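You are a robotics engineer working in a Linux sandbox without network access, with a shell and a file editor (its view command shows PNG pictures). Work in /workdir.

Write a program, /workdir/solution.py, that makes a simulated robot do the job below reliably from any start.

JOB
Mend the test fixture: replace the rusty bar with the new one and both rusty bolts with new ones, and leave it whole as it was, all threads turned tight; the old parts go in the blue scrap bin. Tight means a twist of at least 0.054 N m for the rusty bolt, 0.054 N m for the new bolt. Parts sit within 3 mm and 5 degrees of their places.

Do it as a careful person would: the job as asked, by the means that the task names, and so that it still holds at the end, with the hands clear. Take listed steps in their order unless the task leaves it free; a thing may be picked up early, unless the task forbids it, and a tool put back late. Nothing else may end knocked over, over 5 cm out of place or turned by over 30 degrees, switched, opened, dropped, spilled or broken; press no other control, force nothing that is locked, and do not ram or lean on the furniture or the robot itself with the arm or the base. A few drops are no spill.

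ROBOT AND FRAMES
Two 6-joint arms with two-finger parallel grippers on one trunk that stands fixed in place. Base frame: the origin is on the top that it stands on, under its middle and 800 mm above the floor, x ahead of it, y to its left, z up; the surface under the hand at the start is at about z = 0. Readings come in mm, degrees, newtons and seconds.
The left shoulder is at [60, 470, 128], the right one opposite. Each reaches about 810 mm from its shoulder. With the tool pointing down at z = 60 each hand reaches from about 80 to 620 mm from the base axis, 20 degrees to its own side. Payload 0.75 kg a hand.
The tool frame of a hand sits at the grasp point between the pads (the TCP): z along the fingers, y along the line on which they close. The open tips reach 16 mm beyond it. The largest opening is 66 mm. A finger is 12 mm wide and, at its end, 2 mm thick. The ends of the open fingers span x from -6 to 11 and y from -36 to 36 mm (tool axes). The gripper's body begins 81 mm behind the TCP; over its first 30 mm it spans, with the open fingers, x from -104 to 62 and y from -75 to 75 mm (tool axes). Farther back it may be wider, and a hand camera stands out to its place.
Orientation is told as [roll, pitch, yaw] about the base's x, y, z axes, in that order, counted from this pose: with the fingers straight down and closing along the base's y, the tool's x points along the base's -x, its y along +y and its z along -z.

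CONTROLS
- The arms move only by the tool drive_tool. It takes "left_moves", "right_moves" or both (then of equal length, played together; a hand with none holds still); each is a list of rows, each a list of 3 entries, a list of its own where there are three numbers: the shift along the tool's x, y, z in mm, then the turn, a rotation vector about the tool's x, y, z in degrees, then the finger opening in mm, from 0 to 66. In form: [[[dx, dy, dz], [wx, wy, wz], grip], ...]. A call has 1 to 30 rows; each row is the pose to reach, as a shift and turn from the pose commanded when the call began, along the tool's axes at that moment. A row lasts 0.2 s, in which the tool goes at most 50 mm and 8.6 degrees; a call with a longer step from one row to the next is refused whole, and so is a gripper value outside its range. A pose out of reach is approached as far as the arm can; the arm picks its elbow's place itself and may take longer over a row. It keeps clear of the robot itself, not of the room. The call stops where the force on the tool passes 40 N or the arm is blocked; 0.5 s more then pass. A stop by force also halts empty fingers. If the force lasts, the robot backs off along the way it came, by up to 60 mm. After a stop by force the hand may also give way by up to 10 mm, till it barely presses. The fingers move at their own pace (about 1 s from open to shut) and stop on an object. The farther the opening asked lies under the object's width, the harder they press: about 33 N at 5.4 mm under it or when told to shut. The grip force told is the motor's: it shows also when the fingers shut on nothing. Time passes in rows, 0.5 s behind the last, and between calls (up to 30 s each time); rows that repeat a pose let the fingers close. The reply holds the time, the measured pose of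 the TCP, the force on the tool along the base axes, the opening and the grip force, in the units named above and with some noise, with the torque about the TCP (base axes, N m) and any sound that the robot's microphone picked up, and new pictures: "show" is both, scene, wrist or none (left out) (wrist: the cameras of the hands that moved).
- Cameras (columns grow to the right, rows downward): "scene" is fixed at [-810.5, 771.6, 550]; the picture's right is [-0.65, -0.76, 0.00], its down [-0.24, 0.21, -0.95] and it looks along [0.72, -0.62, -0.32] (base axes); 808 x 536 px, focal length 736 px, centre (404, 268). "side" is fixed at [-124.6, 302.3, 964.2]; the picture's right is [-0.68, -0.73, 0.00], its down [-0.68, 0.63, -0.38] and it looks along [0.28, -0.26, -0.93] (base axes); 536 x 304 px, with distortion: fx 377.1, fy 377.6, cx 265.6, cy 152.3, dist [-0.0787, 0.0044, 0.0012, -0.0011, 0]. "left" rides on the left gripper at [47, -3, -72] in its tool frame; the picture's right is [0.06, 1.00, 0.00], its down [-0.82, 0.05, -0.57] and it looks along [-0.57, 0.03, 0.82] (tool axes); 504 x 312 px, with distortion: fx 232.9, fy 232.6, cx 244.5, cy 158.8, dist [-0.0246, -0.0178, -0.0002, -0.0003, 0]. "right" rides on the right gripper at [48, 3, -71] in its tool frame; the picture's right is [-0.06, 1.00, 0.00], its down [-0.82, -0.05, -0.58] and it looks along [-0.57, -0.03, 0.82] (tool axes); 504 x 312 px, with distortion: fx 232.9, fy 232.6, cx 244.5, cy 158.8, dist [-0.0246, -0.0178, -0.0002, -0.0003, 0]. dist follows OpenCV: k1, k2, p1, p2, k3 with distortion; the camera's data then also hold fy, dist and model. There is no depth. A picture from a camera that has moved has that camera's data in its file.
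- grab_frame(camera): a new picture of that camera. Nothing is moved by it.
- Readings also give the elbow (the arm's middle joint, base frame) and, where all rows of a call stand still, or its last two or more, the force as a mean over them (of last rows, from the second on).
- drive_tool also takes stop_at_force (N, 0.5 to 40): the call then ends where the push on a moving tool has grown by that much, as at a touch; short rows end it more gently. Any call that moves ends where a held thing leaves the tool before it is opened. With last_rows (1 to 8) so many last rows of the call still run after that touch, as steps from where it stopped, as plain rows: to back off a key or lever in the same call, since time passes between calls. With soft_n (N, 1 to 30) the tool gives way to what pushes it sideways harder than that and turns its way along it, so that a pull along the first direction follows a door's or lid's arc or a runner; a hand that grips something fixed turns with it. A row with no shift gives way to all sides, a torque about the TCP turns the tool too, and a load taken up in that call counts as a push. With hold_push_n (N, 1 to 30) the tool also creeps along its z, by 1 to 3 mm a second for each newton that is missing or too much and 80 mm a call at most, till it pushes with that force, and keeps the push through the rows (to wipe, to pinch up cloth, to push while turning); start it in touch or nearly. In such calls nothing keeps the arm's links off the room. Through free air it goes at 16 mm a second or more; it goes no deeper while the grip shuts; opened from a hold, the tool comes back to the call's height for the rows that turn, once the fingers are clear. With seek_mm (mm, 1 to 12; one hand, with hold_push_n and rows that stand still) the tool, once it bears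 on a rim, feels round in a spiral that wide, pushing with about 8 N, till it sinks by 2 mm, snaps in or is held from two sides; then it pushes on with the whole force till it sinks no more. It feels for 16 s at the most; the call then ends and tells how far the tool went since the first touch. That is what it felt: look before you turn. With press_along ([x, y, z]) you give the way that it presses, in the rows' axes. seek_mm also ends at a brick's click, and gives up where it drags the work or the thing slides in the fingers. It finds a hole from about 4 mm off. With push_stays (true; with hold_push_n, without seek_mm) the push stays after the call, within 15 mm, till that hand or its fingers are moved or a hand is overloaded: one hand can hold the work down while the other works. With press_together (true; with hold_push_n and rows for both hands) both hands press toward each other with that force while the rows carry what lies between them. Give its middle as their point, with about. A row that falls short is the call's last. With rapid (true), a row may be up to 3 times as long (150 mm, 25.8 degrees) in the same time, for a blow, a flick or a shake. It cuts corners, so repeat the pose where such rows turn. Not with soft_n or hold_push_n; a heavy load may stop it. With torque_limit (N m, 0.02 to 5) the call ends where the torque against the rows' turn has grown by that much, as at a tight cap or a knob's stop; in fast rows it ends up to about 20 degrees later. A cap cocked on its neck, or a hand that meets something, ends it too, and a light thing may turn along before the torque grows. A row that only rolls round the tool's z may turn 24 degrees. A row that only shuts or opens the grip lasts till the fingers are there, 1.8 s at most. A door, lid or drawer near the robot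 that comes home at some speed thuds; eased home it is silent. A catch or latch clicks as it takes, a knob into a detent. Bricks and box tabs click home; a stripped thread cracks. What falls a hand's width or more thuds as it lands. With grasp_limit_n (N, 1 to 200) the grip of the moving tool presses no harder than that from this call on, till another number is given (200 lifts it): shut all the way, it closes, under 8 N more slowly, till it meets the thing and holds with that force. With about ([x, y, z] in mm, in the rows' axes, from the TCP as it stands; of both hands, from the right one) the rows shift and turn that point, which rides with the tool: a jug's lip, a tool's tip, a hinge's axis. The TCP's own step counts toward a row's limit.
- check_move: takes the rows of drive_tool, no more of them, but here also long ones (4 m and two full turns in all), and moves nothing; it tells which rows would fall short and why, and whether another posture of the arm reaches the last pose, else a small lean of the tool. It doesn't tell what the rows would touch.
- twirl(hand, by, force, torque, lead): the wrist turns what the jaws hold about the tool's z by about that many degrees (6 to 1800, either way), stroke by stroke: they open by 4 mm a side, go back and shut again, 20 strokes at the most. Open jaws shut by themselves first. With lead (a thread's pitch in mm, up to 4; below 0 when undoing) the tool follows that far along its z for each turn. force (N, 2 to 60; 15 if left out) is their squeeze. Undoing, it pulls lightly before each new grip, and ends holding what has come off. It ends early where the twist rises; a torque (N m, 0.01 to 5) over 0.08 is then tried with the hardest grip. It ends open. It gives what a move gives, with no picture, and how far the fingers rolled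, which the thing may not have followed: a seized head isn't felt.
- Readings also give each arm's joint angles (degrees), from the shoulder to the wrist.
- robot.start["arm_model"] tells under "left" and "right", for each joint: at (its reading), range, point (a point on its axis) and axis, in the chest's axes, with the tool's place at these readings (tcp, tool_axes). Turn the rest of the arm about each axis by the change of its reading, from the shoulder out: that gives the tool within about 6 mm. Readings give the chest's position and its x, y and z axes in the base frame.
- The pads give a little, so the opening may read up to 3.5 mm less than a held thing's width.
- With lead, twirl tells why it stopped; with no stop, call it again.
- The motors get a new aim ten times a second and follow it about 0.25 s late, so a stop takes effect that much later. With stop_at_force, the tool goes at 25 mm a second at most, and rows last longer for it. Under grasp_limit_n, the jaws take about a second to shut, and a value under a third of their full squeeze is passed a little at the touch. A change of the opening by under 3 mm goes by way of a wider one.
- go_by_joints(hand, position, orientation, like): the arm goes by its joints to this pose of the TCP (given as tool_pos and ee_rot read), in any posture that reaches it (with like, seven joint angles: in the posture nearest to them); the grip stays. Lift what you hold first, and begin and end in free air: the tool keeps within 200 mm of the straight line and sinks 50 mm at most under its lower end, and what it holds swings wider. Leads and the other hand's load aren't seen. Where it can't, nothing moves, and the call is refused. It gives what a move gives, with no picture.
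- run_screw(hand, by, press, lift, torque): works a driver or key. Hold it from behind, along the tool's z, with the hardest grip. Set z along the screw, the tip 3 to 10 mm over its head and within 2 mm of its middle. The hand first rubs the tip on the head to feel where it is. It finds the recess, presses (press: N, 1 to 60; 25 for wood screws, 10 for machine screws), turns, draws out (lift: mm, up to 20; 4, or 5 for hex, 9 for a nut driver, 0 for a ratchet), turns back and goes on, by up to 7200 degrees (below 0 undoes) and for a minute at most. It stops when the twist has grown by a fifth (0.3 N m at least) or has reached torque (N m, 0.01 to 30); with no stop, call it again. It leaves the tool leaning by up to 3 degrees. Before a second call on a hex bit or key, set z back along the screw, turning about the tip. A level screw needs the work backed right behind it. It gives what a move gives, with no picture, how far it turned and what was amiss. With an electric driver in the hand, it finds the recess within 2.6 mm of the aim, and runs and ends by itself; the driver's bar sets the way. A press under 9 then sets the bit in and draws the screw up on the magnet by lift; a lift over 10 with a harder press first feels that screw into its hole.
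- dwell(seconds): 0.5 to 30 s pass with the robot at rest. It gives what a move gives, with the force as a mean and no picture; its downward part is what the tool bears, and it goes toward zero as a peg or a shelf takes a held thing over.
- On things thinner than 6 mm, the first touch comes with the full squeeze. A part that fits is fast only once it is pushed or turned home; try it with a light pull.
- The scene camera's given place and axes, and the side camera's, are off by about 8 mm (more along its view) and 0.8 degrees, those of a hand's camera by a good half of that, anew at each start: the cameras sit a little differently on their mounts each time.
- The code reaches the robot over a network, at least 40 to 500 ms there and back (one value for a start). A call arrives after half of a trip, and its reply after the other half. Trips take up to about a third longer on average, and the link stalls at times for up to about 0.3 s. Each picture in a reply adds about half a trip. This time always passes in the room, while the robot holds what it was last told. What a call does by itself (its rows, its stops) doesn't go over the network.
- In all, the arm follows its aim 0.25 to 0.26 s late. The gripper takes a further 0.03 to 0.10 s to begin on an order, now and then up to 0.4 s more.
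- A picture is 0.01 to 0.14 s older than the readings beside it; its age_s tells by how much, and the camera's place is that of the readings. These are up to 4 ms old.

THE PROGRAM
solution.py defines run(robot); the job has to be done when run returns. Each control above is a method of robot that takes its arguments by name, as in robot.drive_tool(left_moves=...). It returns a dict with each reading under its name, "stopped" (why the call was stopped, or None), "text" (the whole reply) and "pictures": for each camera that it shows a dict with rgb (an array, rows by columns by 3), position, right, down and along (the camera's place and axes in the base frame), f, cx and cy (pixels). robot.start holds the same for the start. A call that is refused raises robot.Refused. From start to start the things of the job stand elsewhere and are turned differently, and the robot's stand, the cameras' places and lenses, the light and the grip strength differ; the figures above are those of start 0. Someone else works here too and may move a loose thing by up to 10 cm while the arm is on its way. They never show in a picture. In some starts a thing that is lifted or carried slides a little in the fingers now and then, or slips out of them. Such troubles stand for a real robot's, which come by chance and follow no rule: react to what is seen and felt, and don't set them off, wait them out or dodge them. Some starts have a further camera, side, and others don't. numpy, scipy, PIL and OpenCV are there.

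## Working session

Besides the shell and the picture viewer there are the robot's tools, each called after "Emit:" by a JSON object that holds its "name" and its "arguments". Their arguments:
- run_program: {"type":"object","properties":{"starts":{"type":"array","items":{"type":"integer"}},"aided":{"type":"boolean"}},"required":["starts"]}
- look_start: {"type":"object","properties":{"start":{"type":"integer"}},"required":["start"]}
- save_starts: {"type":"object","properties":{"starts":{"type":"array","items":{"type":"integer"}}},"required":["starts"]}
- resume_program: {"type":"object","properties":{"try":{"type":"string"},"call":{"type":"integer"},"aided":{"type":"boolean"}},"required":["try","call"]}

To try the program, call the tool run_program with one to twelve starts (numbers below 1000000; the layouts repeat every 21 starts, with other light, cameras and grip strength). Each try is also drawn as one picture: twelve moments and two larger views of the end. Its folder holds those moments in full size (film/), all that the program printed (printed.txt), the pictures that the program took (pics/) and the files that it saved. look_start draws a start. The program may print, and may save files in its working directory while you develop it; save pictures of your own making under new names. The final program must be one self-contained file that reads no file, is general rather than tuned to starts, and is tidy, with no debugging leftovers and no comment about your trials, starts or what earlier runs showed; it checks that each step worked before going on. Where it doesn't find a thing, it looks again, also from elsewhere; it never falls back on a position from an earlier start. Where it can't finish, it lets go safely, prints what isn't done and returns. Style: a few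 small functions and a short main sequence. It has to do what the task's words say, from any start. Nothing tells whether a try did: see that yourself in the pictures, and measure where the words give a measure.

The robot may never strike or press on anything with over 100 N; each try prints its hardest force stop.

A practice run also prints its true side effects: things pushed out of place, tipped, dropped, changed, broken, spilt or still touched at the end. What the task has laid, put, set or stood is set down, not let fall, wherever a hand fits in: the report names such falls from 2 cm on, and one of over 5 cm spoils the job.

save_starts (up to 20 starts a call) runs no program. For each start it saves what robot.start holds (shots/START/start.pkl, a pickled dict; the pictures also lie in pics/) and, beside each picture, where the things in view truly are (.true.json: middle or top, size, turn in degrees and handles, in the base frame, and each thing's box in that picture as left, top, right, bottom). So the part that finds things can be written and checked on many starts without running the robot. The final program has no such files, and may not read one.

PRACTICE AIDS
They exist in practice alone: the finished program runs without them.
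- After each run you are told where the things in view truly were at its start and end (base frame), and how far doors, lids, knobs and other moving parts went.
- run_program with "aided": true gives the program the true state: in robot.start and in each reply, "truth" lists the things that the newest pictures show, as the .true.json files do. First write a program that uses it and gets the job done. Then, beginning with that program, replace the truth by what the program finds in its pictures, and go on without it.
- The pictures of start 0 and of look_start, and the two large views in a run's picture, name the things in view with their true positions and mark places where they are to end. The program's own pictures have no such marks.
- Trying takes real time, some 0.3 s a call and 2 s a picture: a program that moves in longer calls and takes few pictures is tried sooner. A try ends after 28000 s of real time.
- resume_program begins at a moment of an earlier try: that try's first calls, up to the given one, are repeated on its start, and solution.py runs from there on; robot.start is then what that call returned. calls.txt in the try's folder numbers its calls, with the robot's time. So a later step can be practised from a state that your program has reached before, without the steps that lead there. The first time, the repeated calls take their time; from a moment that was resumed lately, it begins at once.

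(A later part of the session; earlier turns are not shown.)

Emit:
{"name": "run_program", "arguments": {"starts": [24,34,35,37], "aided": true}}

```text
start 24: the program ran to its end; ended at 946 s after 458 calls; force stops 0; side effects: none; picture: runs/018_start24/film.png
truly, at the start (base frame, mm): new bar middle [23.0, 158.0, 18.0], turned 123.0 degrees; new bolt middle [158.0, 40.0, 20.0], turned 27.0 degrees; new bolt middle [96.0, 141.0, 28.0], turned 178.0 degrees; rusty bar middle [120.0, -70.0, 63.0], turned -90.0 degrees; rusty bolt middle [120.0, -42.0, 63.0], turned -90.0 degrees; rusty bolt middle [120.0, -98.0, 63.0], turned -90.0 degrees; blue scrap bin top [49.0, -290.0, 3.0], turned -95.0 degrees; fixture leaflet middle [333.0, 180.0, 133.0], turned -84.0 degrees; parts bin middle [432.0, -211.0, 38.0], turned -92.0 degrees; vise release button middle [515.0, -73.0, 48.0], slid to -0.0 (shut 0.0, open 6.0); test block middle [563.0, 41.0, 43.0], turned -90.0 degrees; vise jaw middle [564.0, -4.0, 33.0], slid to 61.6 (shut 0.0, open 97.0); vise handle middle [564.0, -186.0, 47.0], turned to 0.0 degrees (shut 0.0, open 360.0); spares board middle [100.0, 130.0, 12.0], turned -90.0 degrees; test fixture middle [120.0, -70.0, 27.0], turned -90.0 degrees; blue scrap bin middle [49.0, -290.0, 38.0], turned -95.0 degrees
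truly, at the end (base frame, mm): new bar middle [120.0, -70.0, 63.0], turned 89.0 degrees; new bolt middle [120.0, -42.0, 63.0], turned -18.0 degrees; new bolt middle [120.0, -98.0, 63.0], turned 131.0 degrees; rusty bar middle [53.0, -293.0, 16.0], turned -5.0 degrees; rusty bolt middle [5.0, -319.0, 23.0], turned 176.0 degrees; rusty bolt middle [11.0, -254.0, 23.0], turned -5.0 degrees; blue scrap bin top [49.0, -290.0, 3.0], turned -95.0 degrees; blue scrap bin middle [49.0, -290.0, 38.0], turned -95.0 degrees; fixture leaflet middle [333.0, 180.0, 133.0], turned -84.0 degrees; spares board middle [100.0, 130.0, 12.0], turned -90.0 degrees; test fixture middle [120.0, -70.0, 27.0], turned -90.0 degrees; test block middle [245.0, 590.0, 34.0], turned -102.0 degrees; parts bin middle [432.0, -211.0, 38.0], turned -92.0 degrees; short bolt middle [390.0, 592.0, 70.0], turned -82.0 degrees; test block middle [395.0, 610.0, 34.0], turned -82.0 degrees
truly, parts that move: vise release button slides from 0 (shut) to 6 (open) mm: -0 at the start, -0 to -0 on the way, -0 at the end; vise jaw slides from 0 (shut) to 97 (open) mm: 61.6 at the start, 61.6 to 61.6 on the way, 61.6 at the end; vise handle turns from 0 (shut) to 360 (open) degrees: 0 at the start, 0 to 0 on the way, 0 at the end; bench scale tare button slides from 0 (shut) to 2 (open) mm: -0 at the start, -0 to -0 on the way, -0 at the end
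946s call 458  The fixture is mended.

start 34: the program ran to its end; ended at 1012 s after 420 calls; force stops 0; side effects: none; picture: runs/018_start34/film.png
truly, at the start (base frame, mm): new bar middle [65.0, 230.0, 21.0], turned -107.0 degrees; new bolt middle [227.0, 104.0, 20.0], turned 27.0 degrees; new bolt middle [136.0, 310.0, 7.0], turned 34.0 degrees; rusty bar middle [120.0, 30.0, 63.0], turned -90.0 degrees; blue scrap bin top [121.0, -134.0, 3.0], turned -96.0 degrees; parts bin middle [365.0, -590.0, 38.0], turned -90.0 degrees; medium bolt middle [383.0, -558.0, 7.0], turned -112.0 degrees; short bolt middle [371.0, -580.0, 14.0], turned -139.0 degrees; short bolt middle [375.0, -578.0, 8.0], turned -123.0 degrees; medium bolt middle [352.0, -576.0, 8.0], turned -8.0 degrees; medium bolt middle [383.0, -584.0, 7.0], turned -124.0 degrees; fixture leaflet middle [377.0, 244.0, 133.0], turned -89.0 degrees; pin rack middle [222.0, -635.0, 11.0], turned -90.0 degrees; short bolt middle [390.0, 692.0, 70.0], turned -82.0 degrees; sash bolt middle [673.0, 644.0, 236.0], slid to -0.0 (shut 0.0, open 22.0); test block middle [395.0, 710.0, 34.0], turned -82.0 degrees
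truly, at the end (base frame, mm): new bar middle [120.0, 30.0, 63.0], turned -90.0 degrees; new bolt middle [120.0, 2.0, 70.0], turned 1.0 degrees; new bolt middle [136.0, 310.0, 7.0], turned 34.0 degrees; rusty bar middle [127.0, -133.0, 16.0], turned 174.0 degrees; rusty bolt middle [76.0, -158.0, 23.0], turned 174.0 degrees; rusty bolt middle [84.0, -103.0, 23.0], turned 173.0 degrees; blue scrap bin top [121.0, -134.0, 3.0], turned -96.0 degrees; spares board middle [96.0, 221.0, 12.0], turned -107.0 degrees; fixture leaflet middle [377.0, 244.0, 133.0], turned -89.0 degrees; blue scrap bin middle [121.0, -134.0, 38.0], turned -96.0 degrees; test fixture middle [120.0, 30.0, 27.0], turned -90.0 degrees; medium bolt middle [383.0, -558.0, 7.0], turned -112.0 degrees; pin rack middle [222.0, -635.0, 11.0], turned -90.0 degrees; parts bin middle [365.0, -590.0, 38.0], turned -90.0 degrees; parts bin middle [432.0, -111.0, 38.0], turned -92.0 degrees; test block middle [245.0, 690.0, 34.0], turned -102.0 degrees
truly, parts that move: sash bolt slides from 0 (shut) to 22 (open) mm: -0 at the start, -0 to -0 on the way, -0 at the end; vise release button slides from 0 (shut) to 6 (open) mm: -0 at the start, -0 to -0 on the way, -0 at the end; vise handle turns from 0 (shut) to 360 (open) degrees: 0 at the start, 0 to 0 on the way, 0 at the end; vise jaw slides from 0 (shut) to 97 (open) mm: 61.6 at the start, 61.6 to 61.6 on the way, 61.6 at the end
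560s call 251  Trouble: the new bolt is not where it was seen.
631s call 279  Trouble: the new bolt is not where it was seen.
706s call 307  Trouble: the new bolt is not where it was seen.
786s call 336  Trouble: the new bolt is not where it was seen.
864s call 364  Trouble: the new bolt is not where it was seen.
940s call 392  Trouble: the new bolt is not where it was seen.
985s call 416  Trouble: there is no room to take hold of the new bolt.
1012s call 420  Not done: putting in new bolt 2, tightening new bolt 1, tightening new bolt 2.

start 35: the program ran to its end; ended at 866 s after 456 calls; force stops 0; side effects: none; picture: runs/018_start35/film.png
truly, at the start (base frame, mm): new bar middle [199.0, 214.0, 13.0], turned -111.0 degrees; new bolt middle [52.0, 106.0, 28.0], turned -94.0 degrees; new bolt middle [132.0, 233.0, 20.0], turned -118.0 degrees; rusty bar middle [120.0, -70.0, 63.0], turned -90.0 degrees; rusty bolt middle [120.0, -42.0, 63.0], turned -90.0 degrees; rusty bolt middle [120.0, -98.0, 63.0], turned -90.0 degrees; blue scrap bin top [104.0, -259.0, 3.0], turned -82.0 degrees; fixture leaflet middle [364.0, 135.0, 133.0], turned -92.0 degrees; parts bin middle [432.0, -211.0, 38.0], turned -92.0 degrees; vise release button middle [515.0, -73.0, 48.0], slid to -0.0 (shut 0.0, open 6.0); vise handle middle [564.0, -186.0, 47.0], turned to 0.0 degrees (shut 0.0, open 360.0); test fixture middle [120.0, -70.0, 27.0], turned -90.0 degrees; long bolt middle [555.0, 24.0, 89.0], turned -90.0 degrees; blue scrap bin middle [104.0, -259.0, 38.0], turned -82.0 degrees; test block middle [563.0, 41.0, 43.0], turned -90.0 degrees; vise jaw middle [564.0, -4.0, 33.0], slid to 61.6 (shut 0.0, open 97.0)
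truly, at the end (base frame, mm): new bar middle [120.0, -70.0, 63.0], turned -91.0 degrees; new bolt middle [120.0, -42.0, 63.0], turned -139.0 degrees; new bolt middle [120.0, -98.0, 63.0], turned -139.0 degrees; rusty bar middle [109.0, -252.0, 16.0], turned -173.0 degrees; rusty bolt middle [64.0, -284.0, 23.0], turned -174.0 degrees; rusty bolt middle [62.0, -229.0, 23.0], turned -172.0 degrees; blue scrap bin top [102.0, -251.0, 3.0], turned -84.0 degrees; blue scrap bin middle [101.0, -252.0, 38.0], turned -84.0 degrees; spares board middle [26.0, 153.0, 12.0], turned -69.0 degrees; fixture leaflet middle [364.0, 135.0, 133.0], turned -92.0 degrees; test fixture middle [120.0, -70.0, 27.0], turned -90.0 degrees; test block middle [245.0, 590.0, 34.0], turned -102.0 degrees; parts bin middle [432.0, -211.0, 38.0], turned -92.0 degrees; test block middle [395.0, 610.0, 34.0], turned -82.0 degrees
truly, parts that move: vise release button slides from 0 (shut) to 6 (open) mm: -0 at the start, -0 to -0 on the way, -0 at the end; vise handle turns from 0 (shut) to 360 (open) degrees: 0 at the start, 0 to 0 on the way, 0 at the end; vise jaw slides from 0 (shut) to 97 (open) mm: 61.6 at the start, 61.6 to 61.6 on the way, 61.6 at the end
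866s call 456  The fixture is mended.

start 37: the program ran to its end; ended at 1877 s after 1039 calls; force stops 0; side effects: none; picture: runs/018_start37/film.png
truly, at the start (base frame, mm): new bar middle [100.0, 283.0, 13.0], turned -118.0 degrees; new bolt middle [225.0, 30.0, 20.0], turned 165.0 degrees; new bolt middle [229.0, 155.0, 20.0], turned 92.0 degrees; rusty bar middle [120.0, -70.0, 63.0], turned -90.0 degrees; rusty bolt middle [120.0, -42.0, 63.0], turned -90.0 degrees; rusty bolt middle [120.0, -98.0, 63.0], turned -90.0 degrees; blue scrap bin top [94.0, -278.0, 3.0], turned -117.0 degrees; fixture leaflet middle [385.0, 139.0, 133.0], turned -93.0 degrees; parts bin middle [432.0, -211.0, 38.0], turned -92.0 degrees; vise release button middle [515.0, -73.0, 48.0], slid to -0.0 (shut 0.0, open 6.0); test fixture middle [120.0, -70.0, 27.0], turned -90.0 degrees; vise handle middle [564.0, -186.0, 47.0], turned to 0.0 degrees (shut 0.0, open 360.0); long bolt middle [555.0, 24.0, 89.0], turned -90.0 degrees; blue scrap bin middle [93.0, -278.0, 38.0], turned -117.0 degrees; test block middle [563.0, 41.0, 43.0], turned -90.0 degrees; vise jaw middle [564.0, -4.0, 33.0], slid to 61.6 (shut 0.0, open 97.0)
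truly, at the end (base frame, mm): new bar middle [120.0, -70.0, 63.0], turned -90.0 degrees; new bolt middle [120.0, -98.0, 63.0], turned 162.0 degrees; new bolt middle [120.0, -42.0, 63.0], turned 45.0 degrees; rusty bar middle [97.0, -282.0, 16.0], turned -27.0 degrees; rusty bolt middle [45.0, -285.0, 23.0], turned 153.0 degrees; rusty bolt middle [71.0, -233.0, 23.0], turned -27.0 degrees; blue scrap bin top [94.0, -278.0, 3.0], turned -117.0 degrees; blue scrap bin middle [93.0, -278.0, 38.0], turned -117.0 degrees; spares board middle [105.0, 118.0, 12.0], turned -97.0 degrees; fixture leaflet middle [385.0, 139.0, 133.0], turned -93.0 degrees; test fixture middle [120.0, -70.0, 27.0], turned -90.0 degrees; test block middle [245.0, 590.0, 34.0], turned -102.0 degrees; parts bin middle [432.0, -211.0, 38.0], turned -92.0 degrees; test block middle [395.0, 610.0, 34.0], turned -82.0 degrees
truly, parts that move: vise release button slides from 0 (shut) to 6 (open) mm: -0 at the start, -0 to -0 on the way, -0 at the end; vise handle turns from 0 (shut) to 360 (open) degrees: 0 at the start, 0 to 0 on the way, 0 at the end; vise jaw slides from 0 (shut) to 97 (open) mm: 61.6 at the start, 61.6 to 61.6 on the way, 61.6 at the end
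622s call 321  Trouble: the new bar does not lie on its seat.
893s call 483  Trouble: the new bar does not lie on its seat.
1201s call 660  Trouble: the new bar does not lie on its seat.
1877s call 1039  The fixture is mended.
```

```bash
cd /workdir; sed -n '/> fit_bar/,$p' runs/018_start24/out.txt | grep -v "stroke\|settle" | cut -c1-165 | head -120
```

```text
 391.4  176 > fit_bar new bar
 391.4  176 > pick new bar
 391.4  176     plan left -57 8
 406.5  182     fit32 new bar 0.75/138/1.4 d [ 0.  -0.7  3.2] at [ 23.5 158.2  15.6] 33 10.6 T([23.0, 158.0, 18.0], 123.0, 8)
 406.5  182     plan left -58 11
 412.8  186     fit33 new bar 0.86/119/2.5 d [ 0.   0.6 -4.6] at [ 21.9 159.7  17.9] 33 8.3 T([23.0, 158.0, 18.0], 123.0, 8)
 417.9  189 > take left new bar 35
 421.3  191     go [-1.3  0.8 -2.6  0.4  0.  -0.1] F [-1.2 -5.7 -2.8] Tz 0.07 op 25.5
 421.3  191 > lay_bar new bar
 429.4  195     fit34 new bar 0.67/116/0.9 d [-0.1 -0.2 -0.8] at [154.6 -65.7  80.8] -1 1.0 rel [ 4.6 -0.2 10.2] 0.3 T([155.0, -66.0, 78.0], 89.0, 2)
 431.9  197     fit36 new bar 0.89/116/1.3 d [ 0.   0.  -0.2] at [119.3 -67.4  73.4] -1 0.5 rel [ 4.6 -0.1 10. ] 0.5 T([120.0, -68.0, 71.0], 90.0, 1)
 435.8  199     go [ 0.3 -0.9  8.9 -0.8 -0.2 -0. ] F [-1.3  6.7  0.2] Tz 0.0 op 25.5
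 438.6  201     go [-0.2 -0.1  3.3 -0.2  0.1  0. ] F [-0.4  7.6 -2.4] Tz 0.01 op 37.6
 438.6  201 > inspect left
 442.1  204     fit37 test fixture 0.87/159/0.8 d [0.6 4.3 0.9] at [120.4 -67.5   0. ] -0 0.0 T([120.0, -70.0, 27.0], -90.0, 0)
 442.1  204     fit38 new bar 0.90/132/2.9 d [-0.9  1.1 -3.5] at [119.4 -66.4  66.5] -1 6.3 rel [-1.   1.  66.5] [ 2.5 -5.8 -0.1] T([119.0, -69.0, 66.0], 90.0, 7)
 442.1  204 > inspect right
 451.2  207     fit39 test fixture 0.88/139/1.4 d [ 3.1 -3.8 -1.6] at [120.4 -67.1   0. ] -0 0.0 T([120.0, -70.0, 27.0], -90.0, 0)
 451.2  207     fit40 new bar 0.82/138/2.5 d [-0.1 -0.5  0.3] at [119.4 -66.3  65.9] -1 5.7 rel [-0.9  0.8 65.9] [ 2.3 -5.2 -0.1] T([119.0, -69.0, 66.0], 90.0, 7)
 451.2  207     foot [0.2 1.3 2.9] [0.  3.5 2.4 5.8] [([119.0, -69.0, 66.0], 90.0, 7)] [([120.0, -70.0, 27.0], -90.0, 0)]
 451.2  207 > pick new bar
 451.2  207     plan left -93 23
 451.2  207 > inspect left
 460.4  210     fit41 test fixture 0.90/295/0.3 d [-0.2 -0.2 -0.4] at [120.3 -67.3   0. ] -0 0.0 T([120.0, -70.0, 27.0], -90.0, 0)
 464.8  213     fit42 test fixture 0.72/192/0.6 d [-0.9  0.4 -0.3] at [120.2 -67.2   0. ] -1 0.0 T([120.0, -70.0, 27.0], -90.0, 0)
 472.9  218 > take left new bar 35
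 476.2  220     go [-1.6  0.5 -3.9  0.7  0.1 -0.3] F [ 0. -3. -4.] Tz -0.01 op 25.5
 476.2  220 > lay_bar new bar
 481.4  224     fit43 new bar 0.76/97/1.1 d [-0.2  0.1 -0.6] at [155.6 -67.2  86.7] -0 1.0 rel [ 4.3 -0.2 11.3] 25.1 T([156.0, -70.0, 87.0], 90.0, 1)
 484.1  226     fit45 new bar 0.81/96/1.0 d [ 0.   0.  -0.2] at [119.8 -69.6  76.1] -1 0.2 rel [ 4.4 -0.2 11.1] 25.2 T([120.0, -73.0, 76.0], 90.0, 0)
 492.6  231     go [ 0.1 -1.7  6.4 -0.7 -0.2 -0.1] F [-0.5 -2.9  2. ] Tz -0.03 op 25.5
 495.4  233     go [ 0.2 -2.4  4.3 -0.7  0.   0. ] F [ 1.4 -3.2  0.5] Tz 0.01 op 37.7
 495.4  233 > inspect left
 499.5  236     fit46 test fixture 0.85/159/0.6 d [ 1.5 -1.8  0.1] at [120.4 -66.9   0. ] -1 0.0 T([120.0, -70.0, 27.0], -90.0, 0)
 499.5  236     fit47 new bar 0.72/137/3.4 d [-1.2  4.2  0.1] at [119.4 -70.5  65.3] -0 7.5 rel [-0.9 -3.6 65.3] [-4.2 -6.3  0. ] T([120.0, -73.0, 66.0], 90.0, 7)
 499.5  236 > inspect right
 508.7  239     fit48 test fixture 0.87/150/0.6 d [ 0.3  0.  -0.1] at [120.7 -66.6   0. ] -0 0.0 T([120.0, -70.0, 27.0], -90.0, 0)
 508.7  239     fit49 new bar 0.88/140/2.7 d [-0.   1.2 -0.4] at [119.8 -69.5  66.3] -0 6.5 rel [-0.9 -2.9 66.3] [-3.2 -5.6 -0. ] T([120.0, -73.0, 66.0], 90.0, 7)
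 508.7  239     foot [ 0.4 -3.6  3.4] [ 4.5 -0.2  7.   2.4] [([120.0, -73.0, 66.0], 90.0, 7)] [([120.0, -70.0, 27.0], -90.0, 0)]
 508.7  239 > pick new bar
 508.7  239     plan left -91 6
 508.7  239 > inspect left
 518.0  242     fit50 test fixture 0.84/289/0.8 d [-0.7  1.7  0.7] at [120.6 -66.3   0. ] -0 0.0 T([120.0, -70.0, 27.0], -90.0, 0)
 522.0  245     fit51 test fixture 0.78/222/1.2 d [-0.3  1.  -1.2] at [120.7 -66.9   0. ] -1 0.0 T([120.0, -70.0, 27.0], -90.0, 0)
 525.4  247 > take left new bar 35
 529.4  249     go [ 0.3  2.1 -6.5  0.6 -0.  -0.1] F [ 0.   1.2 -4.6] Tz -0.01 op 25.6
 529.4  249 > lay_bar new bar
 534.6  253     fit52 new bar 0.64/120/0.9 d [-0.2  0.4  0.1] at [155.2 -63.9  80. ] -1 0.7 rel [ 3.9 -0.2 10.8] -0.2 T([155.0, -67.0, 80.0], 90.0, 1)
 537.1  255     fit54 new bar 0.82/118/1.5 d [ 0.1  0.1 -0.2] at [118.5 -63.3  74.9] -1 0.9 rel [ 4.  -0.2 10.6] 0.1 T([119.0, -66.0, 75.0], 90.0, 1)
 545.6  260     go [ 0.4 -0.6  6.  -0.3  0.   0.1] F [ 0.1  0.9 -0.9] Tz 0.0 op 25.6
 548.4  262     go [-0.2 -0.4  2.6 -0.4 -0.   0.1] F [-0.7  3.4 -2.5] Tz 0.0 op 37.3
 548.4  262 > inspect left
 552.0  265     fit55 test fixture 0.89/160/0.9 d [0.8 1.2 2.7] at [120.8 -67.    0. ] -0 0.0 T([120.0, -70.0, 27.0], -90.0, 0)
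 552.0  265     fit56 new bar 0.92/132/3.3 d [-0.9  1.5 -4.1] at [119.9 -66.   67.2] -1 6.6 rel [-0.9  1.  67.2] [ 2.4 -6.1 -0.1] T([120.0, -70.0, 66.0], 90.0, 7)
 552.0  265 > inspect right
 561.1  268     fit57 test fixture 0.82/139/0.7 d [ 0.3  0.  -0.7] at [120.9 -66.6   0. ] -0 0.0 T([120.0, -70.0, 27.0], -90.0, 0)
 561.1  268     fit58 new bar 0.81/134/3.9 d [-0.1 -1.4  0.8] at [120.1 -66.2  65.8] -0 6.1 rel [-0.8  0.4 65.8] [ 2.2 -5.7  0.1] T([120.0, -70.0, 66.0], 90.0, 7)
 561.1  268     foot [0.5 0.9 2.8] [-0.1  3.2  2.5  5.7] [([120.0, -70.0, 66.0], 90.0, 7)] [([120.0, -70.0, 27.0], -90.0, 0)]
 561.1  268 > pick new bar
 561.1  268     plan left -93 23
 561.1  268 > inspect left
 570.3  271     fit59 test fixture 0.90/291/1.1 d [ 0.  -2.  -1.5] at [120.9 -66.7   0. ] -0 0.0 T([120.0, -70.0, 27.0], -90.0, 0)
 574.8  274     fit60 test fixture 0.71/196/0.9 d [-1.2  0.3 -0.2] at [121.  -66.7   0. ] -1 0.0 T([120.0, -70.0, 27.0], -90.0, 0)
 578.1  276 > take left new bar 35
 581.6  278     go [-0.1  1.1 -2.   0.3  0.1  0.1] F [-0.7  0.7 -3.4] Tz -0.04 op 25.6
 581.6  278 > lay_bar new bar
 586.8  282     fit61 new bar 0.76/99/1.1 d [-0.2  0.6 -0.8] at [155.6 -64.4  85.3] -1 1.1 rel [ 3.8 -0.2 10.1] 25.3 T([156.0, -68.0, 86.0], 90.0, 1)
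 589.5  284     fit63 new bar 0.83/97/1.0 d [-0.   0.  -0.3] at [119.4 -65.7  75.7] -1 0.1 rel [ 3.9 -0.2  9.9] 25.3 T([119.0, -70.0, 76.0], 90.0, 1)
 594.6  287     go [-0.5 -0.6  2.8 -0.4  0.  -0.2] F [-0.2  0.6 -1.8] Tz 0.06 op 25.6
 597.5  289     go [ 0.3 -1.3  5.2 -0.6 -0.1 -0.1] F [ 0.6 -4.9 -0.4] Tz -0.01 op 37.9
 597.5  289 > inspect left
 601.6  292     fit64 test fixture 0.89/160/0.3 d [0.8 0.1 0.6] at [121.  -66.7   0. ] -1 0.0 T([120.0, -70.0, 27.0], -90.0, 0)
 601.6  292     fit65 new bar 0.80/135/2.0 d [-0.3  0.5 -3. ] at [120.6 -65.4  65.8] -1 1.1 rel [-0.4  1.3 65.8] [ 1.  -0.3 -0.2] T([120.0, -70.0, 63.0], 90.0, 0)
 601.6  292 > inspect right
 610.7  295     fit66 test fixture 0.84/138/0.5 d [-0.2  0.2 -0.1] at [121.3 -66.3   0. ] -1 0.0 T([120.0, -70.0, 27.0], -90.0, 0)
 610.7  295     fit67 new bar 0.85/133/4.6 d [-0.2 -3.3  1.6] at [121.  -66.8  62.6] -1 0.6 rel [-0.3 -0.5 62.6] [-0.4 -0.5 -0.1] T([120.0, -70.0, 63.0], 90.0, 0)
 610.7  295     foot [-0.2 -0.6 -0.4] [-0.3 -0.8 -0.  -0.6] [([120.0, -70.0, 63.0], 90.0, 0)] [([120.0, -70.0, 27.0], -90.0, 0)]
 610.7  295 > insert new bolt -28
 610.7  295 > pick new bolt
 610.7  295     plan left -90 25
 622.5  299     fit68 new bolt 0.79/50/2.2 d [-1.  -6.3  2.8] at [ 96.2 140.   44.3] 25 0.1 T([96.0, 141.0, 28.0], 178.0, 0)
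 622.5  299     plan left -95 25
 628.8  303     fit69 new bolt 0.90/45/1.9 d [-0.3  0.8 -2.8] at [ 95.3 142.1  44.9] 28 0.2 T([96.0, 141.0, 28.0], 178.0, 0)
 632.3  305 > take left new bolt 35
 635.8  307     go [ 1.   0.2  0.6 -0.1 -0.1  0.2] F [-0.1  1.  -0.4] Tz -0.05 op 16.0
 635.8  308     fit70 new bolt 0.90/38/1.1 d [ 0.   0.7 -0.2] at [ 97.  141.9  81.2] 28 0.8 rel [ 3.5  0.  10.2] 24.8 T([97.0, 141.0, 64.0], 178.0, 1)
 642.9  312     fit71 new bolt 0.81/34/0.9 d [-0.  -0.   0.1] at [120.5 -94.8 130.8] 29 0.7 rel [ 3.5  0.  10.3] 25.4 T([120.0, -96.0, 110.0], 180.0, 0)
 642.9  312     fit72 test fixture 0.63/119/1.5 d [-0.6  4.4 -0.8] at [121.  -67.7   0. ] -0 0.0 T([120.0, -70.0, 27.0], -90.0, 0)
 642.9  312     fit73 new bar 0.86/48/0.2 d [-0.   0.1  0.1] at [121.  -67.9  63. ] -0 0.0 rel [ 0.  -0.1 63. ] [ 0.   0.  -0.2] T([120.0, -70.0, 63.0], 90.0, 0)
 642.9  312 > find_hole new bolt
 645.2  314     fit74 new bolt 0.88/37/0.6 d [-0. -0.  0.] at [122.3 -96.5 120.8] 30 0.3 rel [ 3.4  0.  10.3] 25.5 T([121.0, -98.0, 105.0], -180.0, 1)
 645.2  314     fit75 test fixture 0.73/107/0.6 d [ 0.1 -0.1  0.1] at [120.9 -67.9   0. ] 0 0.0 T([120.0, -70.0, 27.0], -90.0, 0)
 645.2  314     fit76 new bar 0.82/47/0.2 d [-0.1  0.   0. ] at [120.8 -68.   63. ] -0 0.0 rel [-0.  -0.2 63. ] [ 0.   0.  -0.1] T([120.0, -70.0, 63.0], 90.0, 0)
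 649.4  316     go [-0.3 -0.1 -0.2 -0.   0.   0. ] F [ 0.3 -0.3 -2.3] Tz 0.03 op 16.0
 651.6  317     go [-0.  -0.3 -0.4  0.1  0.1 -0. ] F [ 0.2  2.  -3.3] Tz 0.03 op 16.0
 654.4  319     go [ 0.3 -0.9 -1.6 -0.  -0.1 -0.1] F [ 1.1 -8.8  1.5] Tz 0.0 op 28.9
 654.4  319 > insert new bolt 28
 654.4  319 > pick new bolt
 654.4  319     plan left -53 25
 661.1  323     fit77 new bolt 0.83/46/1.5 d [-0.2 -4.4  0.9] at [159.5  40.2  36.7] -1 0.1 T([158.0, 40.0, 20.0], 27.0, 0)
 661.1  323     plan left -61 25
 667.3  327     fit78 new bolt 0.82/45/1.9 d [ 0.   0.7 -1.7] at [158.1  41.8  36.6] -3 0.3 T([158.0, 40.0, 20.0], 27.0, 0)
 672.6  330 > take left new bolt 35
 676.0  332     go [-0.6 -0.5  0.4 -0.2  0.3 -0. ] F [ 0.1  1.7 -1.8] Tz -0.08 op 15.9
 676.0  333     fit79 new bolt 0.84/34/1.2 d [-0.   0.3  0.8] at [158.5  40.5  72.1] -3 1.2 rel [ 3.7 -0.  11.6] 25.1 T([157.0, 39.0, 56.0], 27.0, 1)
 682.5  337     fit80 new bolt 0.87/32/1.7 d [ 0.1  0.  -0.6] at [120.6 -38.7 129.2] -30 1.2 rel [ 4.   0.  11.1] 25.9 T([120.0, -39.0, 112.0], 0.0, 1)
 682.5  337     fit81 test fixture 0.76/157/1.2 d [-1.1  0.7  0.7] at [120.9 -68.2   0. ] 0 0.0 T([120.0, -70.0, 27.0], -90.0, 0)
 682.5  337     fit82 new bar 0.74/71/0.2 d [-0. -0. -0.] at [120.9 -68.2  63. ] 0 0.0 rel [-0.  0. 63.] [0.  0.  0.1] T([120.0, -70.0, 63.0], 90.0, 0)
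 682.5  337 > find_hole new bolt
 684.7  339     fit83 new bolt 0.86/34/1.4 d [ 0.1  0.1 -0.6] at [121.4 -39.2 122.1] -30 0.4 rel [ 4.3  0.1 10.6] 26.4 T([120.0, -41.0, 104.0], 0.0, 1)
 684.7  339     fit84 test fixture 0.77/153/0.5 d [0.  0.3 0.4] at [120.9 -68.2   0. ] 0 0.0 T([120.0, -70.0, 27.0], -90.0, 0)
 684.7  339     fit85 new bar 0.69/67/0.4 d [ 0. -0. -0.] at [120.9 -68.1  63. ] 0 0.0 rel [ 0.   0.1 63. ] [0.  0.  0.2] T([120.0, -70.0, 63.0], 90.0, 0)
 690.4  342     go [ 0.1  0.2 -1.   0.3 -0.   0.1] F [ 0.3  1.8 -1.4] Tz 0.04 op 15.8
 692.5  343     go [ 0.5  0.2 -1.7  0.3  0.1  0.5] F [ 1.3 -3.6  1.2] Tz -0.01 op 15.8
 695.5  345     go [-0.4 -0.3  0.9 -0.1  0.2 -0.1] F [ 0.3 -3.  -0.4] Tz 0.0 op 28.9
 695.5  345 > screw new bolt
 695.5  345 > inspect right
 705.6  349     fit86 test fixture 0.78/222/0.9 d [-0.2 -0.4  0.5] at [120.5 -68.1   0. ] -0 0.0 T([120.0, -70.0, 27.0], -90.0, 0)
 705.6  349 > view_head right new bolt
 707.8  351     fit87 test fixture 0.72/211/1.1 d [-0.5  0.6 -0.2] at [120.4 -68.5   0. ] -0 0.0 T([120.0, -70.0, 27.0], -90.0, 0)
```

```bash
cd /workdir && for s in 24 34 35 37; do echo == $s; grep -A4 "> lay_bar\| foot " runs/018_start$s/out.txt | grep "foot" | cut -c1-165; grep -B1 "op 3[78]" runs/018_start$s/out.txt | grep "op 25" | cut -c1-100;  done
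```

```text
== 24
 451.2  207     foot [0.2 1.3 2.9] [0.  3.5 2.4 5.8] [([119.0, -69.0, 66.0], 90.0, 7)] [([120.0, -70.0, 27.0], -90.0, 0)]
 508.7  239     foot [ 0.4 -3.6  3.4] [ 4.5 -0.2  7.   2.4] [([120.0, -73.0, 66.0], 90.0, 7)] [([120.0, -70.0, 27.0], -90.0, 0)]
 561.1  268     foot [0.5 0.9 2.8] [-0.1  3.2  2.5  5.7] [([120.0, -70.0, 66.0], 90.0, 7)] [([120.0, -70.0, 27.0], -90.0, 0)]
 610.7  295     foot [-0.2 -0.6 -0.4] [-0.3 -0.8 -0.  -0.6] [([120.0, -70.0, 63.0], 90.0, 0)] [([120.0, -70.0, 27.0], -90.0, 0)]
 435.8  199     go [ 0.3 -0.9  8.9 -0.8 -0.2 -0. ] F [-1.3  6.7  0.2] Tz 0.0 op 25.5
 492.6  231     go [ 0.1 -1.7  6.4 -0.7 -0.2 -0.1] F [-0.5 -2.9  2. ] Tz -0.03 op 25.5
 545.6  260     go [ 0.4 -0.6  6.  -0.3  0.   0.1] F [ 0.1  0.9 -0.9] Tz 0.0 op 25.6
 594.6  287     go [-0.5 -0.6  2.8 -0.4  0.  -0.2] F [-0.2  0.6 -1.8] Tz 0.06 op 25.6
== 34
 496.8  219     foot [ 0.5  0.4 -0.4] [-0.3 -0.8 -0.  -0.5] [([120.0, 30.0, 63.0], -90.0, 0)] [([120.0, 30.0, 27.0], -90.0, 0)]
 479.4  211     go [-1.2  1.   4.6 -0.5  0.  -0. ] F [-0.5  0.4  1.7] Tz 0.04 op 25.4
== 35
 416.9  207     foot [ 2.4 -2.9  2.6] [ 3.6 -1.   6.1  1.6] [([122.0, -72.0, 67.0], -90.0, 7)] [([120.0, -70.0, 27.0], -90.0, 0)]
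 465.5  236     foot [-2.1 -0.2  1.4] [ 3.5  3.  -0.2 -0.6] [([120.0, -70.0, 65.0], -90.0, 9)] [([120.0, -70.0, 27.0], -90.0, 0)]
 516.9  266     foot [-0.  -0.4 -0.5] [-0.2 -0.7 -0.3 -0.8] [([120.0, -70.0, 63.0], -90.0, 0)] [([120.0, -70.0, 27.0], -90.0, 0)]
 402.3  199     go [-0.4 -0.7  9.8 -0.7 -0.   0.1] F [-1.5  4.9  3.4] Tz 0.03 op 25.4
 450.8  228     go [-0.1 -1.7  4.6 -0.5 -0.  -0.3] F [ 1.5 -8.8  5.5] Tz -0.1 op 25.7
 501.4  258     go [-0.1 -2.2  2.3 -0.2 -0.2 -0.1] F [ 0.4 -3.6 -0.5] Tz -0.03 op 25.3
== 37
 420.8  204     foot [ 0.3 -4.5  3.1] [ 4.5 -0.9  7.1  1.7] [([120.0, -74.0, 66.0], -90.0, 7)] [([120.0, -70.0, 27.0], -90.0, 0)]
 474.3  236     foot [0.1 1.7 1.5] [-0.2  2.6  0.3  3.1] [([120.0, -68.0, 65.0], -90.0, 3)] [([120.0, -70.0, 27.0], -90.0, 0)]
 522.7  264     foot [ 1.2 -0.7  0.9] [-0.6 -1.2  2.9  2.3] [([120.0, -70.0, 65.0], -90.0, 9)] [([120.0, -70.0, 27.0], -90.0, 0)]
 567.9  290     foot [-0.1  1.   1.2] [-0.5  2.6 -0.1  2.9] [([120.0, -69.0, 65.0], -90.0, 3)] [([120.0, -70.0, 27.0], -90.0, 0)]
 621.7  321     foot [-1.8 -0.9  1. ] [ 3.1  2.8 -0.7 -1.1] [([120.0, -70.0, 65.0], -90.0, 9)] [([120.0, -70.0, 27.0], -90.0, 0)]
 673.2  355     foot [0.  1.2 1. ] [-1.7  3.2 -1.3  3.6] [([120.0, -69.0, 65.0], -90.0, 3)] [([120.0, -70.0, 27.0], -90.0, 0)]
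 727.3  386     foot [0.4 1.6 1. ] [-1.6  3.3 -1.4  3.5] [([120.0, -68.0, 65.0], -90.0, 3)] [([120.0, -70.0, 27.0], -90.0, 0)]
 784.7  420     foot [ 0.2 -1.7  1.3] [ 2.8 -0.4  3.  -0.2] [([120.0, -70.0, 65.0], -90.0, 3)] [([120.0, -70.0, 27.0], -90.0, 0)]
 839.7  452     foot [-1.8 -0.5  0.8] [ 2.5  2.9 -1.3 -0.9] [([120.0, -70.0, 65.0], -90.0, 9)] [([120.0, -70.0, 27.0], -90.0, 0)]
 893.3  483     foot [-0.2  0.6  0.7] [-1.8  2.8 -1.5  3.1] [([120.0, -69.0, 65.0], -90.0, 3)] [([120.0, -70.0, 27.0], -90.0, 0)]
 986.5  537     foot [-0.2  1.4  0.8] [-1.6  3.  -1.4  3.3] [([120.0, -68.0, 65.0], -90.0, 3)] [([120.0, -70.0, 27.0], -90.0, 0)]
1039.8  568     foot [-0.1  1.2  0.6] [-2.   2.8 -1.7  3.1] [([120.0, -69.0, 65.0], -90.0, 3)] [([120.0, -70.0, 27.0], -90.0, 0)]
1094.0  599     foot [ 1.6 -0.9  0.5] [-1.9 -1.   2.   2.8] [([120.0, -70.0, 65.0], -90.0, 9)] [([120.0, -70.0, 27.0], -90.0, 0)]
1146.8  629     foot [-2.4 -0.3  0.6] [ 2.2  2.9 -1.7 -1.1] [([120.0, -70.0, 65.0], -90.0, 10)] [([120.0, -70.0, 27.0], -90.0, 0)]
1200.7  660     foot [ 1.3 -0.4  0.7] [-1.7 -0.7  2.1  3.1] [([120.0, -70.0, 65.0], -90.0, 9)] [([120.0, -70.0, 27.0], -90.0, 0)]
1293.7  714     foot [-0.8  1.6  1.8] [ 0.7  5.5 -1.9  3. ] [([121.0, -68.0, 66.0], -90.0, 7)] [([120.0, -70.0, 27.0], -90.0, 0)]
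1350.4  746     foot [ 1.6 -0.6  0.4] [-2.2 -0.9  1.7  3. ] [([120.0, -70.0, 65.0], -90.0, 9)] [([120.0, -70.0, 27.0], -90.0, 0)]
1409.0  780     foot [-2.2 -0.8  0.8] [ 2.4  3.  -1.4 -0.8] [([120.0, -70.0, 65.0], -90.0, 10)] [([120.0, -70.0, 27.0], -90.0, 0)]
1469.1  815     foot [0.9 1.6 2. ] [-1.6  3.   0.9  5.5] [([120.0, -68.0, 66.0], -90.0, 7)] [([120.0, -70.0, 27.0], -90.0, 0)]
1527.8  850     foot [ 0.2 -1.4 -1.2] [-1.5 -1.1 -1.3 -0.9] [([120.0, -70.0, 63.0], -89.0, 0)] [([120.0, -70.0, 27.0], -90.0, 0)]
 405.3  196     go [ 0.3 -1.8  9.6 -1.  -0.1  0.2] F [-0.3  3.5  4.9] Tz 0.0 op 25.6
 459.4  228     go [-0.4 -1.3  4.2 -0.3  0.  -0.1] F [ 0.5 -7.2  1.7] Tz 0.01 op 25.6
 507.3  256     go [ 0.8 -1.5  6.2 -0.7 -0.3  0.1] F [ 0.4 -2.8  1.3] Tz -0.01 op 25.6
 553.1  282     go [ 0.3 -0.8  3.4 -0.1  0.  -0.1] F [ 0.  -0.4 -2.7] Tz 0.01 op 25.7
 605.6  313     go [-0.4 -2.1  6.1 -0.8  0.1  0.1] F [-0.3 -3.   2. ] Tz -0.03 op 25.6
 655.1  345     go [-0.3  0.7  2.9  0.5 -0.   0. ] F [0.5 1.2 1.7] Tz 0.01 op 25.7
 707.9  376     go [ 0.4  1.9  3.3  0.5 -0.1  0. ] F [ 0.6 -1.6  2.3] Tz 0.01 op 25.8
 766.0  410     go [ 0.3 -0.2  2.7  0.  -0.1  0.2] F [ 0.1 -5.7 -1.5] Tz 0.03 op 25.5
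 820.6  442     go [0.1 0.5 4.7 0.2 0.2 0.1] F [0.7 1.4 7.5] Tz -0.01 op 25.8
 967.3  527     go [-0.5  0.4  2.9  0.1 -0.1  0.2] F [0.2 2.3 3.9] Tz 0.0 op 25.9
1021.2  558     go [-0.3  0.9  2.9  0.2 -0.1 -0. ] F [-1.  -3.4 -0.9] Tz -0.04 op 25.9
1074.7  589     go [ 0.3  0.3  4.8  0.5 -0.3  0.1] F [ 0.4 -4.3 -0.3] Tz 0.01 op 25.6
1127.7  619     go [-0.1  0.4  3.9  0.2 -0.  -0. ] F [0.1 1.6 5.1] Tz -0.04 op 25.9
1181.5  650     go [-0.1 -0.1  4.4  0.2 -0.   0.1] F [-1.  -3.7  2.4] Tz -0.02 op 25.7
1272.8  703     go [-0.3  1.   4.4  0.3  0.1  0.1] F [-0.2  1.3  6.1] Tz -0.02 op 25.7
1329.4  735     go [-0.1  0.   4.5  0.4 -0.1  0.2] F [-0.6 -6.3  1.5] Tz 0.03 op 25.5
1389.1  769     go [-0.4  0.1  3.8  0.3  0.2 -0.1] F [-0.9 -3.3 -0.1] Tz -0.01 op 25.8
1448.2  804     go [-0.   1.6  4.5  0.4 -0.2 -0.1] F [-0.7  0.6  3.1] Tz -0.01 op 25.4
1507.8  839     go [ 0.  -0.3  1.6  0.2 -0.  -0. ] F [-0.1  2.4 -2.8] Tz 0.03 op 25.8
```

```bash
cd /workdir/dev && cat t16.py; grep -n "lay_bar" -A3 ../runs/018_start37/out.txt | head -12 | cut -c1-150; python t16.py 018_start24 2 194,196,223,225
```

```text
from lab import *
run=sys.argv[1]; st,L=pickle.load(open(f'/workdir/runs/{run}/log.pkl','rb'))
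P=[(i,tag,h,o['pictures'][h]) for i,(name,tag,k,o) in enumerate(L) for h in('left','right') if h in (o.get('pictures') or {})]
if len(sys.argv)<4: print([(i,t,h[0]) for i,t,h,p in P]); sys.exit()
ims=[]
for i,t,h,p in P:
    if str(i) in sys.argv[3].split(','):
        im=np.ascontiguousarray(p['rgb'][...,::-1]); cv2.putText(im,f'{i} {t} {h[0]}',(5,305),0,0.5,(0,0,255),1); ims.append(im)
show(ims,int(sys.argv[2]))
112: 386.6  185 > lay_bar new bar
113- 395.2  189     fit34 new bar 0.59/108/1.1 d [-0.2  0.6 -0.9] at [154.3 -72.4  78.1] 180 1.2 rel [ 4.9 -0.2  9.7] 0.2 T([155.0, -71.0, 74.0], -90.
114- 397.5  191     fit36 new bar 0.82/106/1.9 d [ 0.1 -0.  -0.5] at [119.6 -73.5  75.7] 179 0.4 rel [ 5.2 -0.2  9.4] 0.6 T([120.0, -73.0, 71.0], -91.
115- 403.4  195     settle 4 [ 0.1 -0.5  1.3 -0.1 -0.   0.3]
--
133: 444.0  217 > lay_bar new bar
134- 449.1  221     fit43 new bar 0.62/118/1.7 d [-0.3  1.7  0.8] at [154.1 -69.8  80.7] -1 1.1 rel [ 3.8 -0.2  9.9] 0.0 T([155.0, -68.0, 81.0], -90.0
135- 451.4  223     fit45 new bar 0.82/115/1.6 d [ 0.1  0.  -0.3] at [119.5 -67.1  74.3] -1 0.7 rel [ 3.9 -0.2  9.6] 0.3 T([120.0, -66.0, 74.0], -90.0
136- 457.6  227     settle 4 [-0.5  0.7 -0.1  0.2 -0.  -0.1]
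--
154: 496.6  248 > lay_bar new bar
155- 501.5  252     fit52 new bar 0.79/91/1.0 d [-0.1 -0.  -1. ] at [151.7 -67.7  88.5] -0 1.3 rel [ 4.7 -0.2  9.8] 26.0 T([153.0, -67.0, 89.0], -90.0
```

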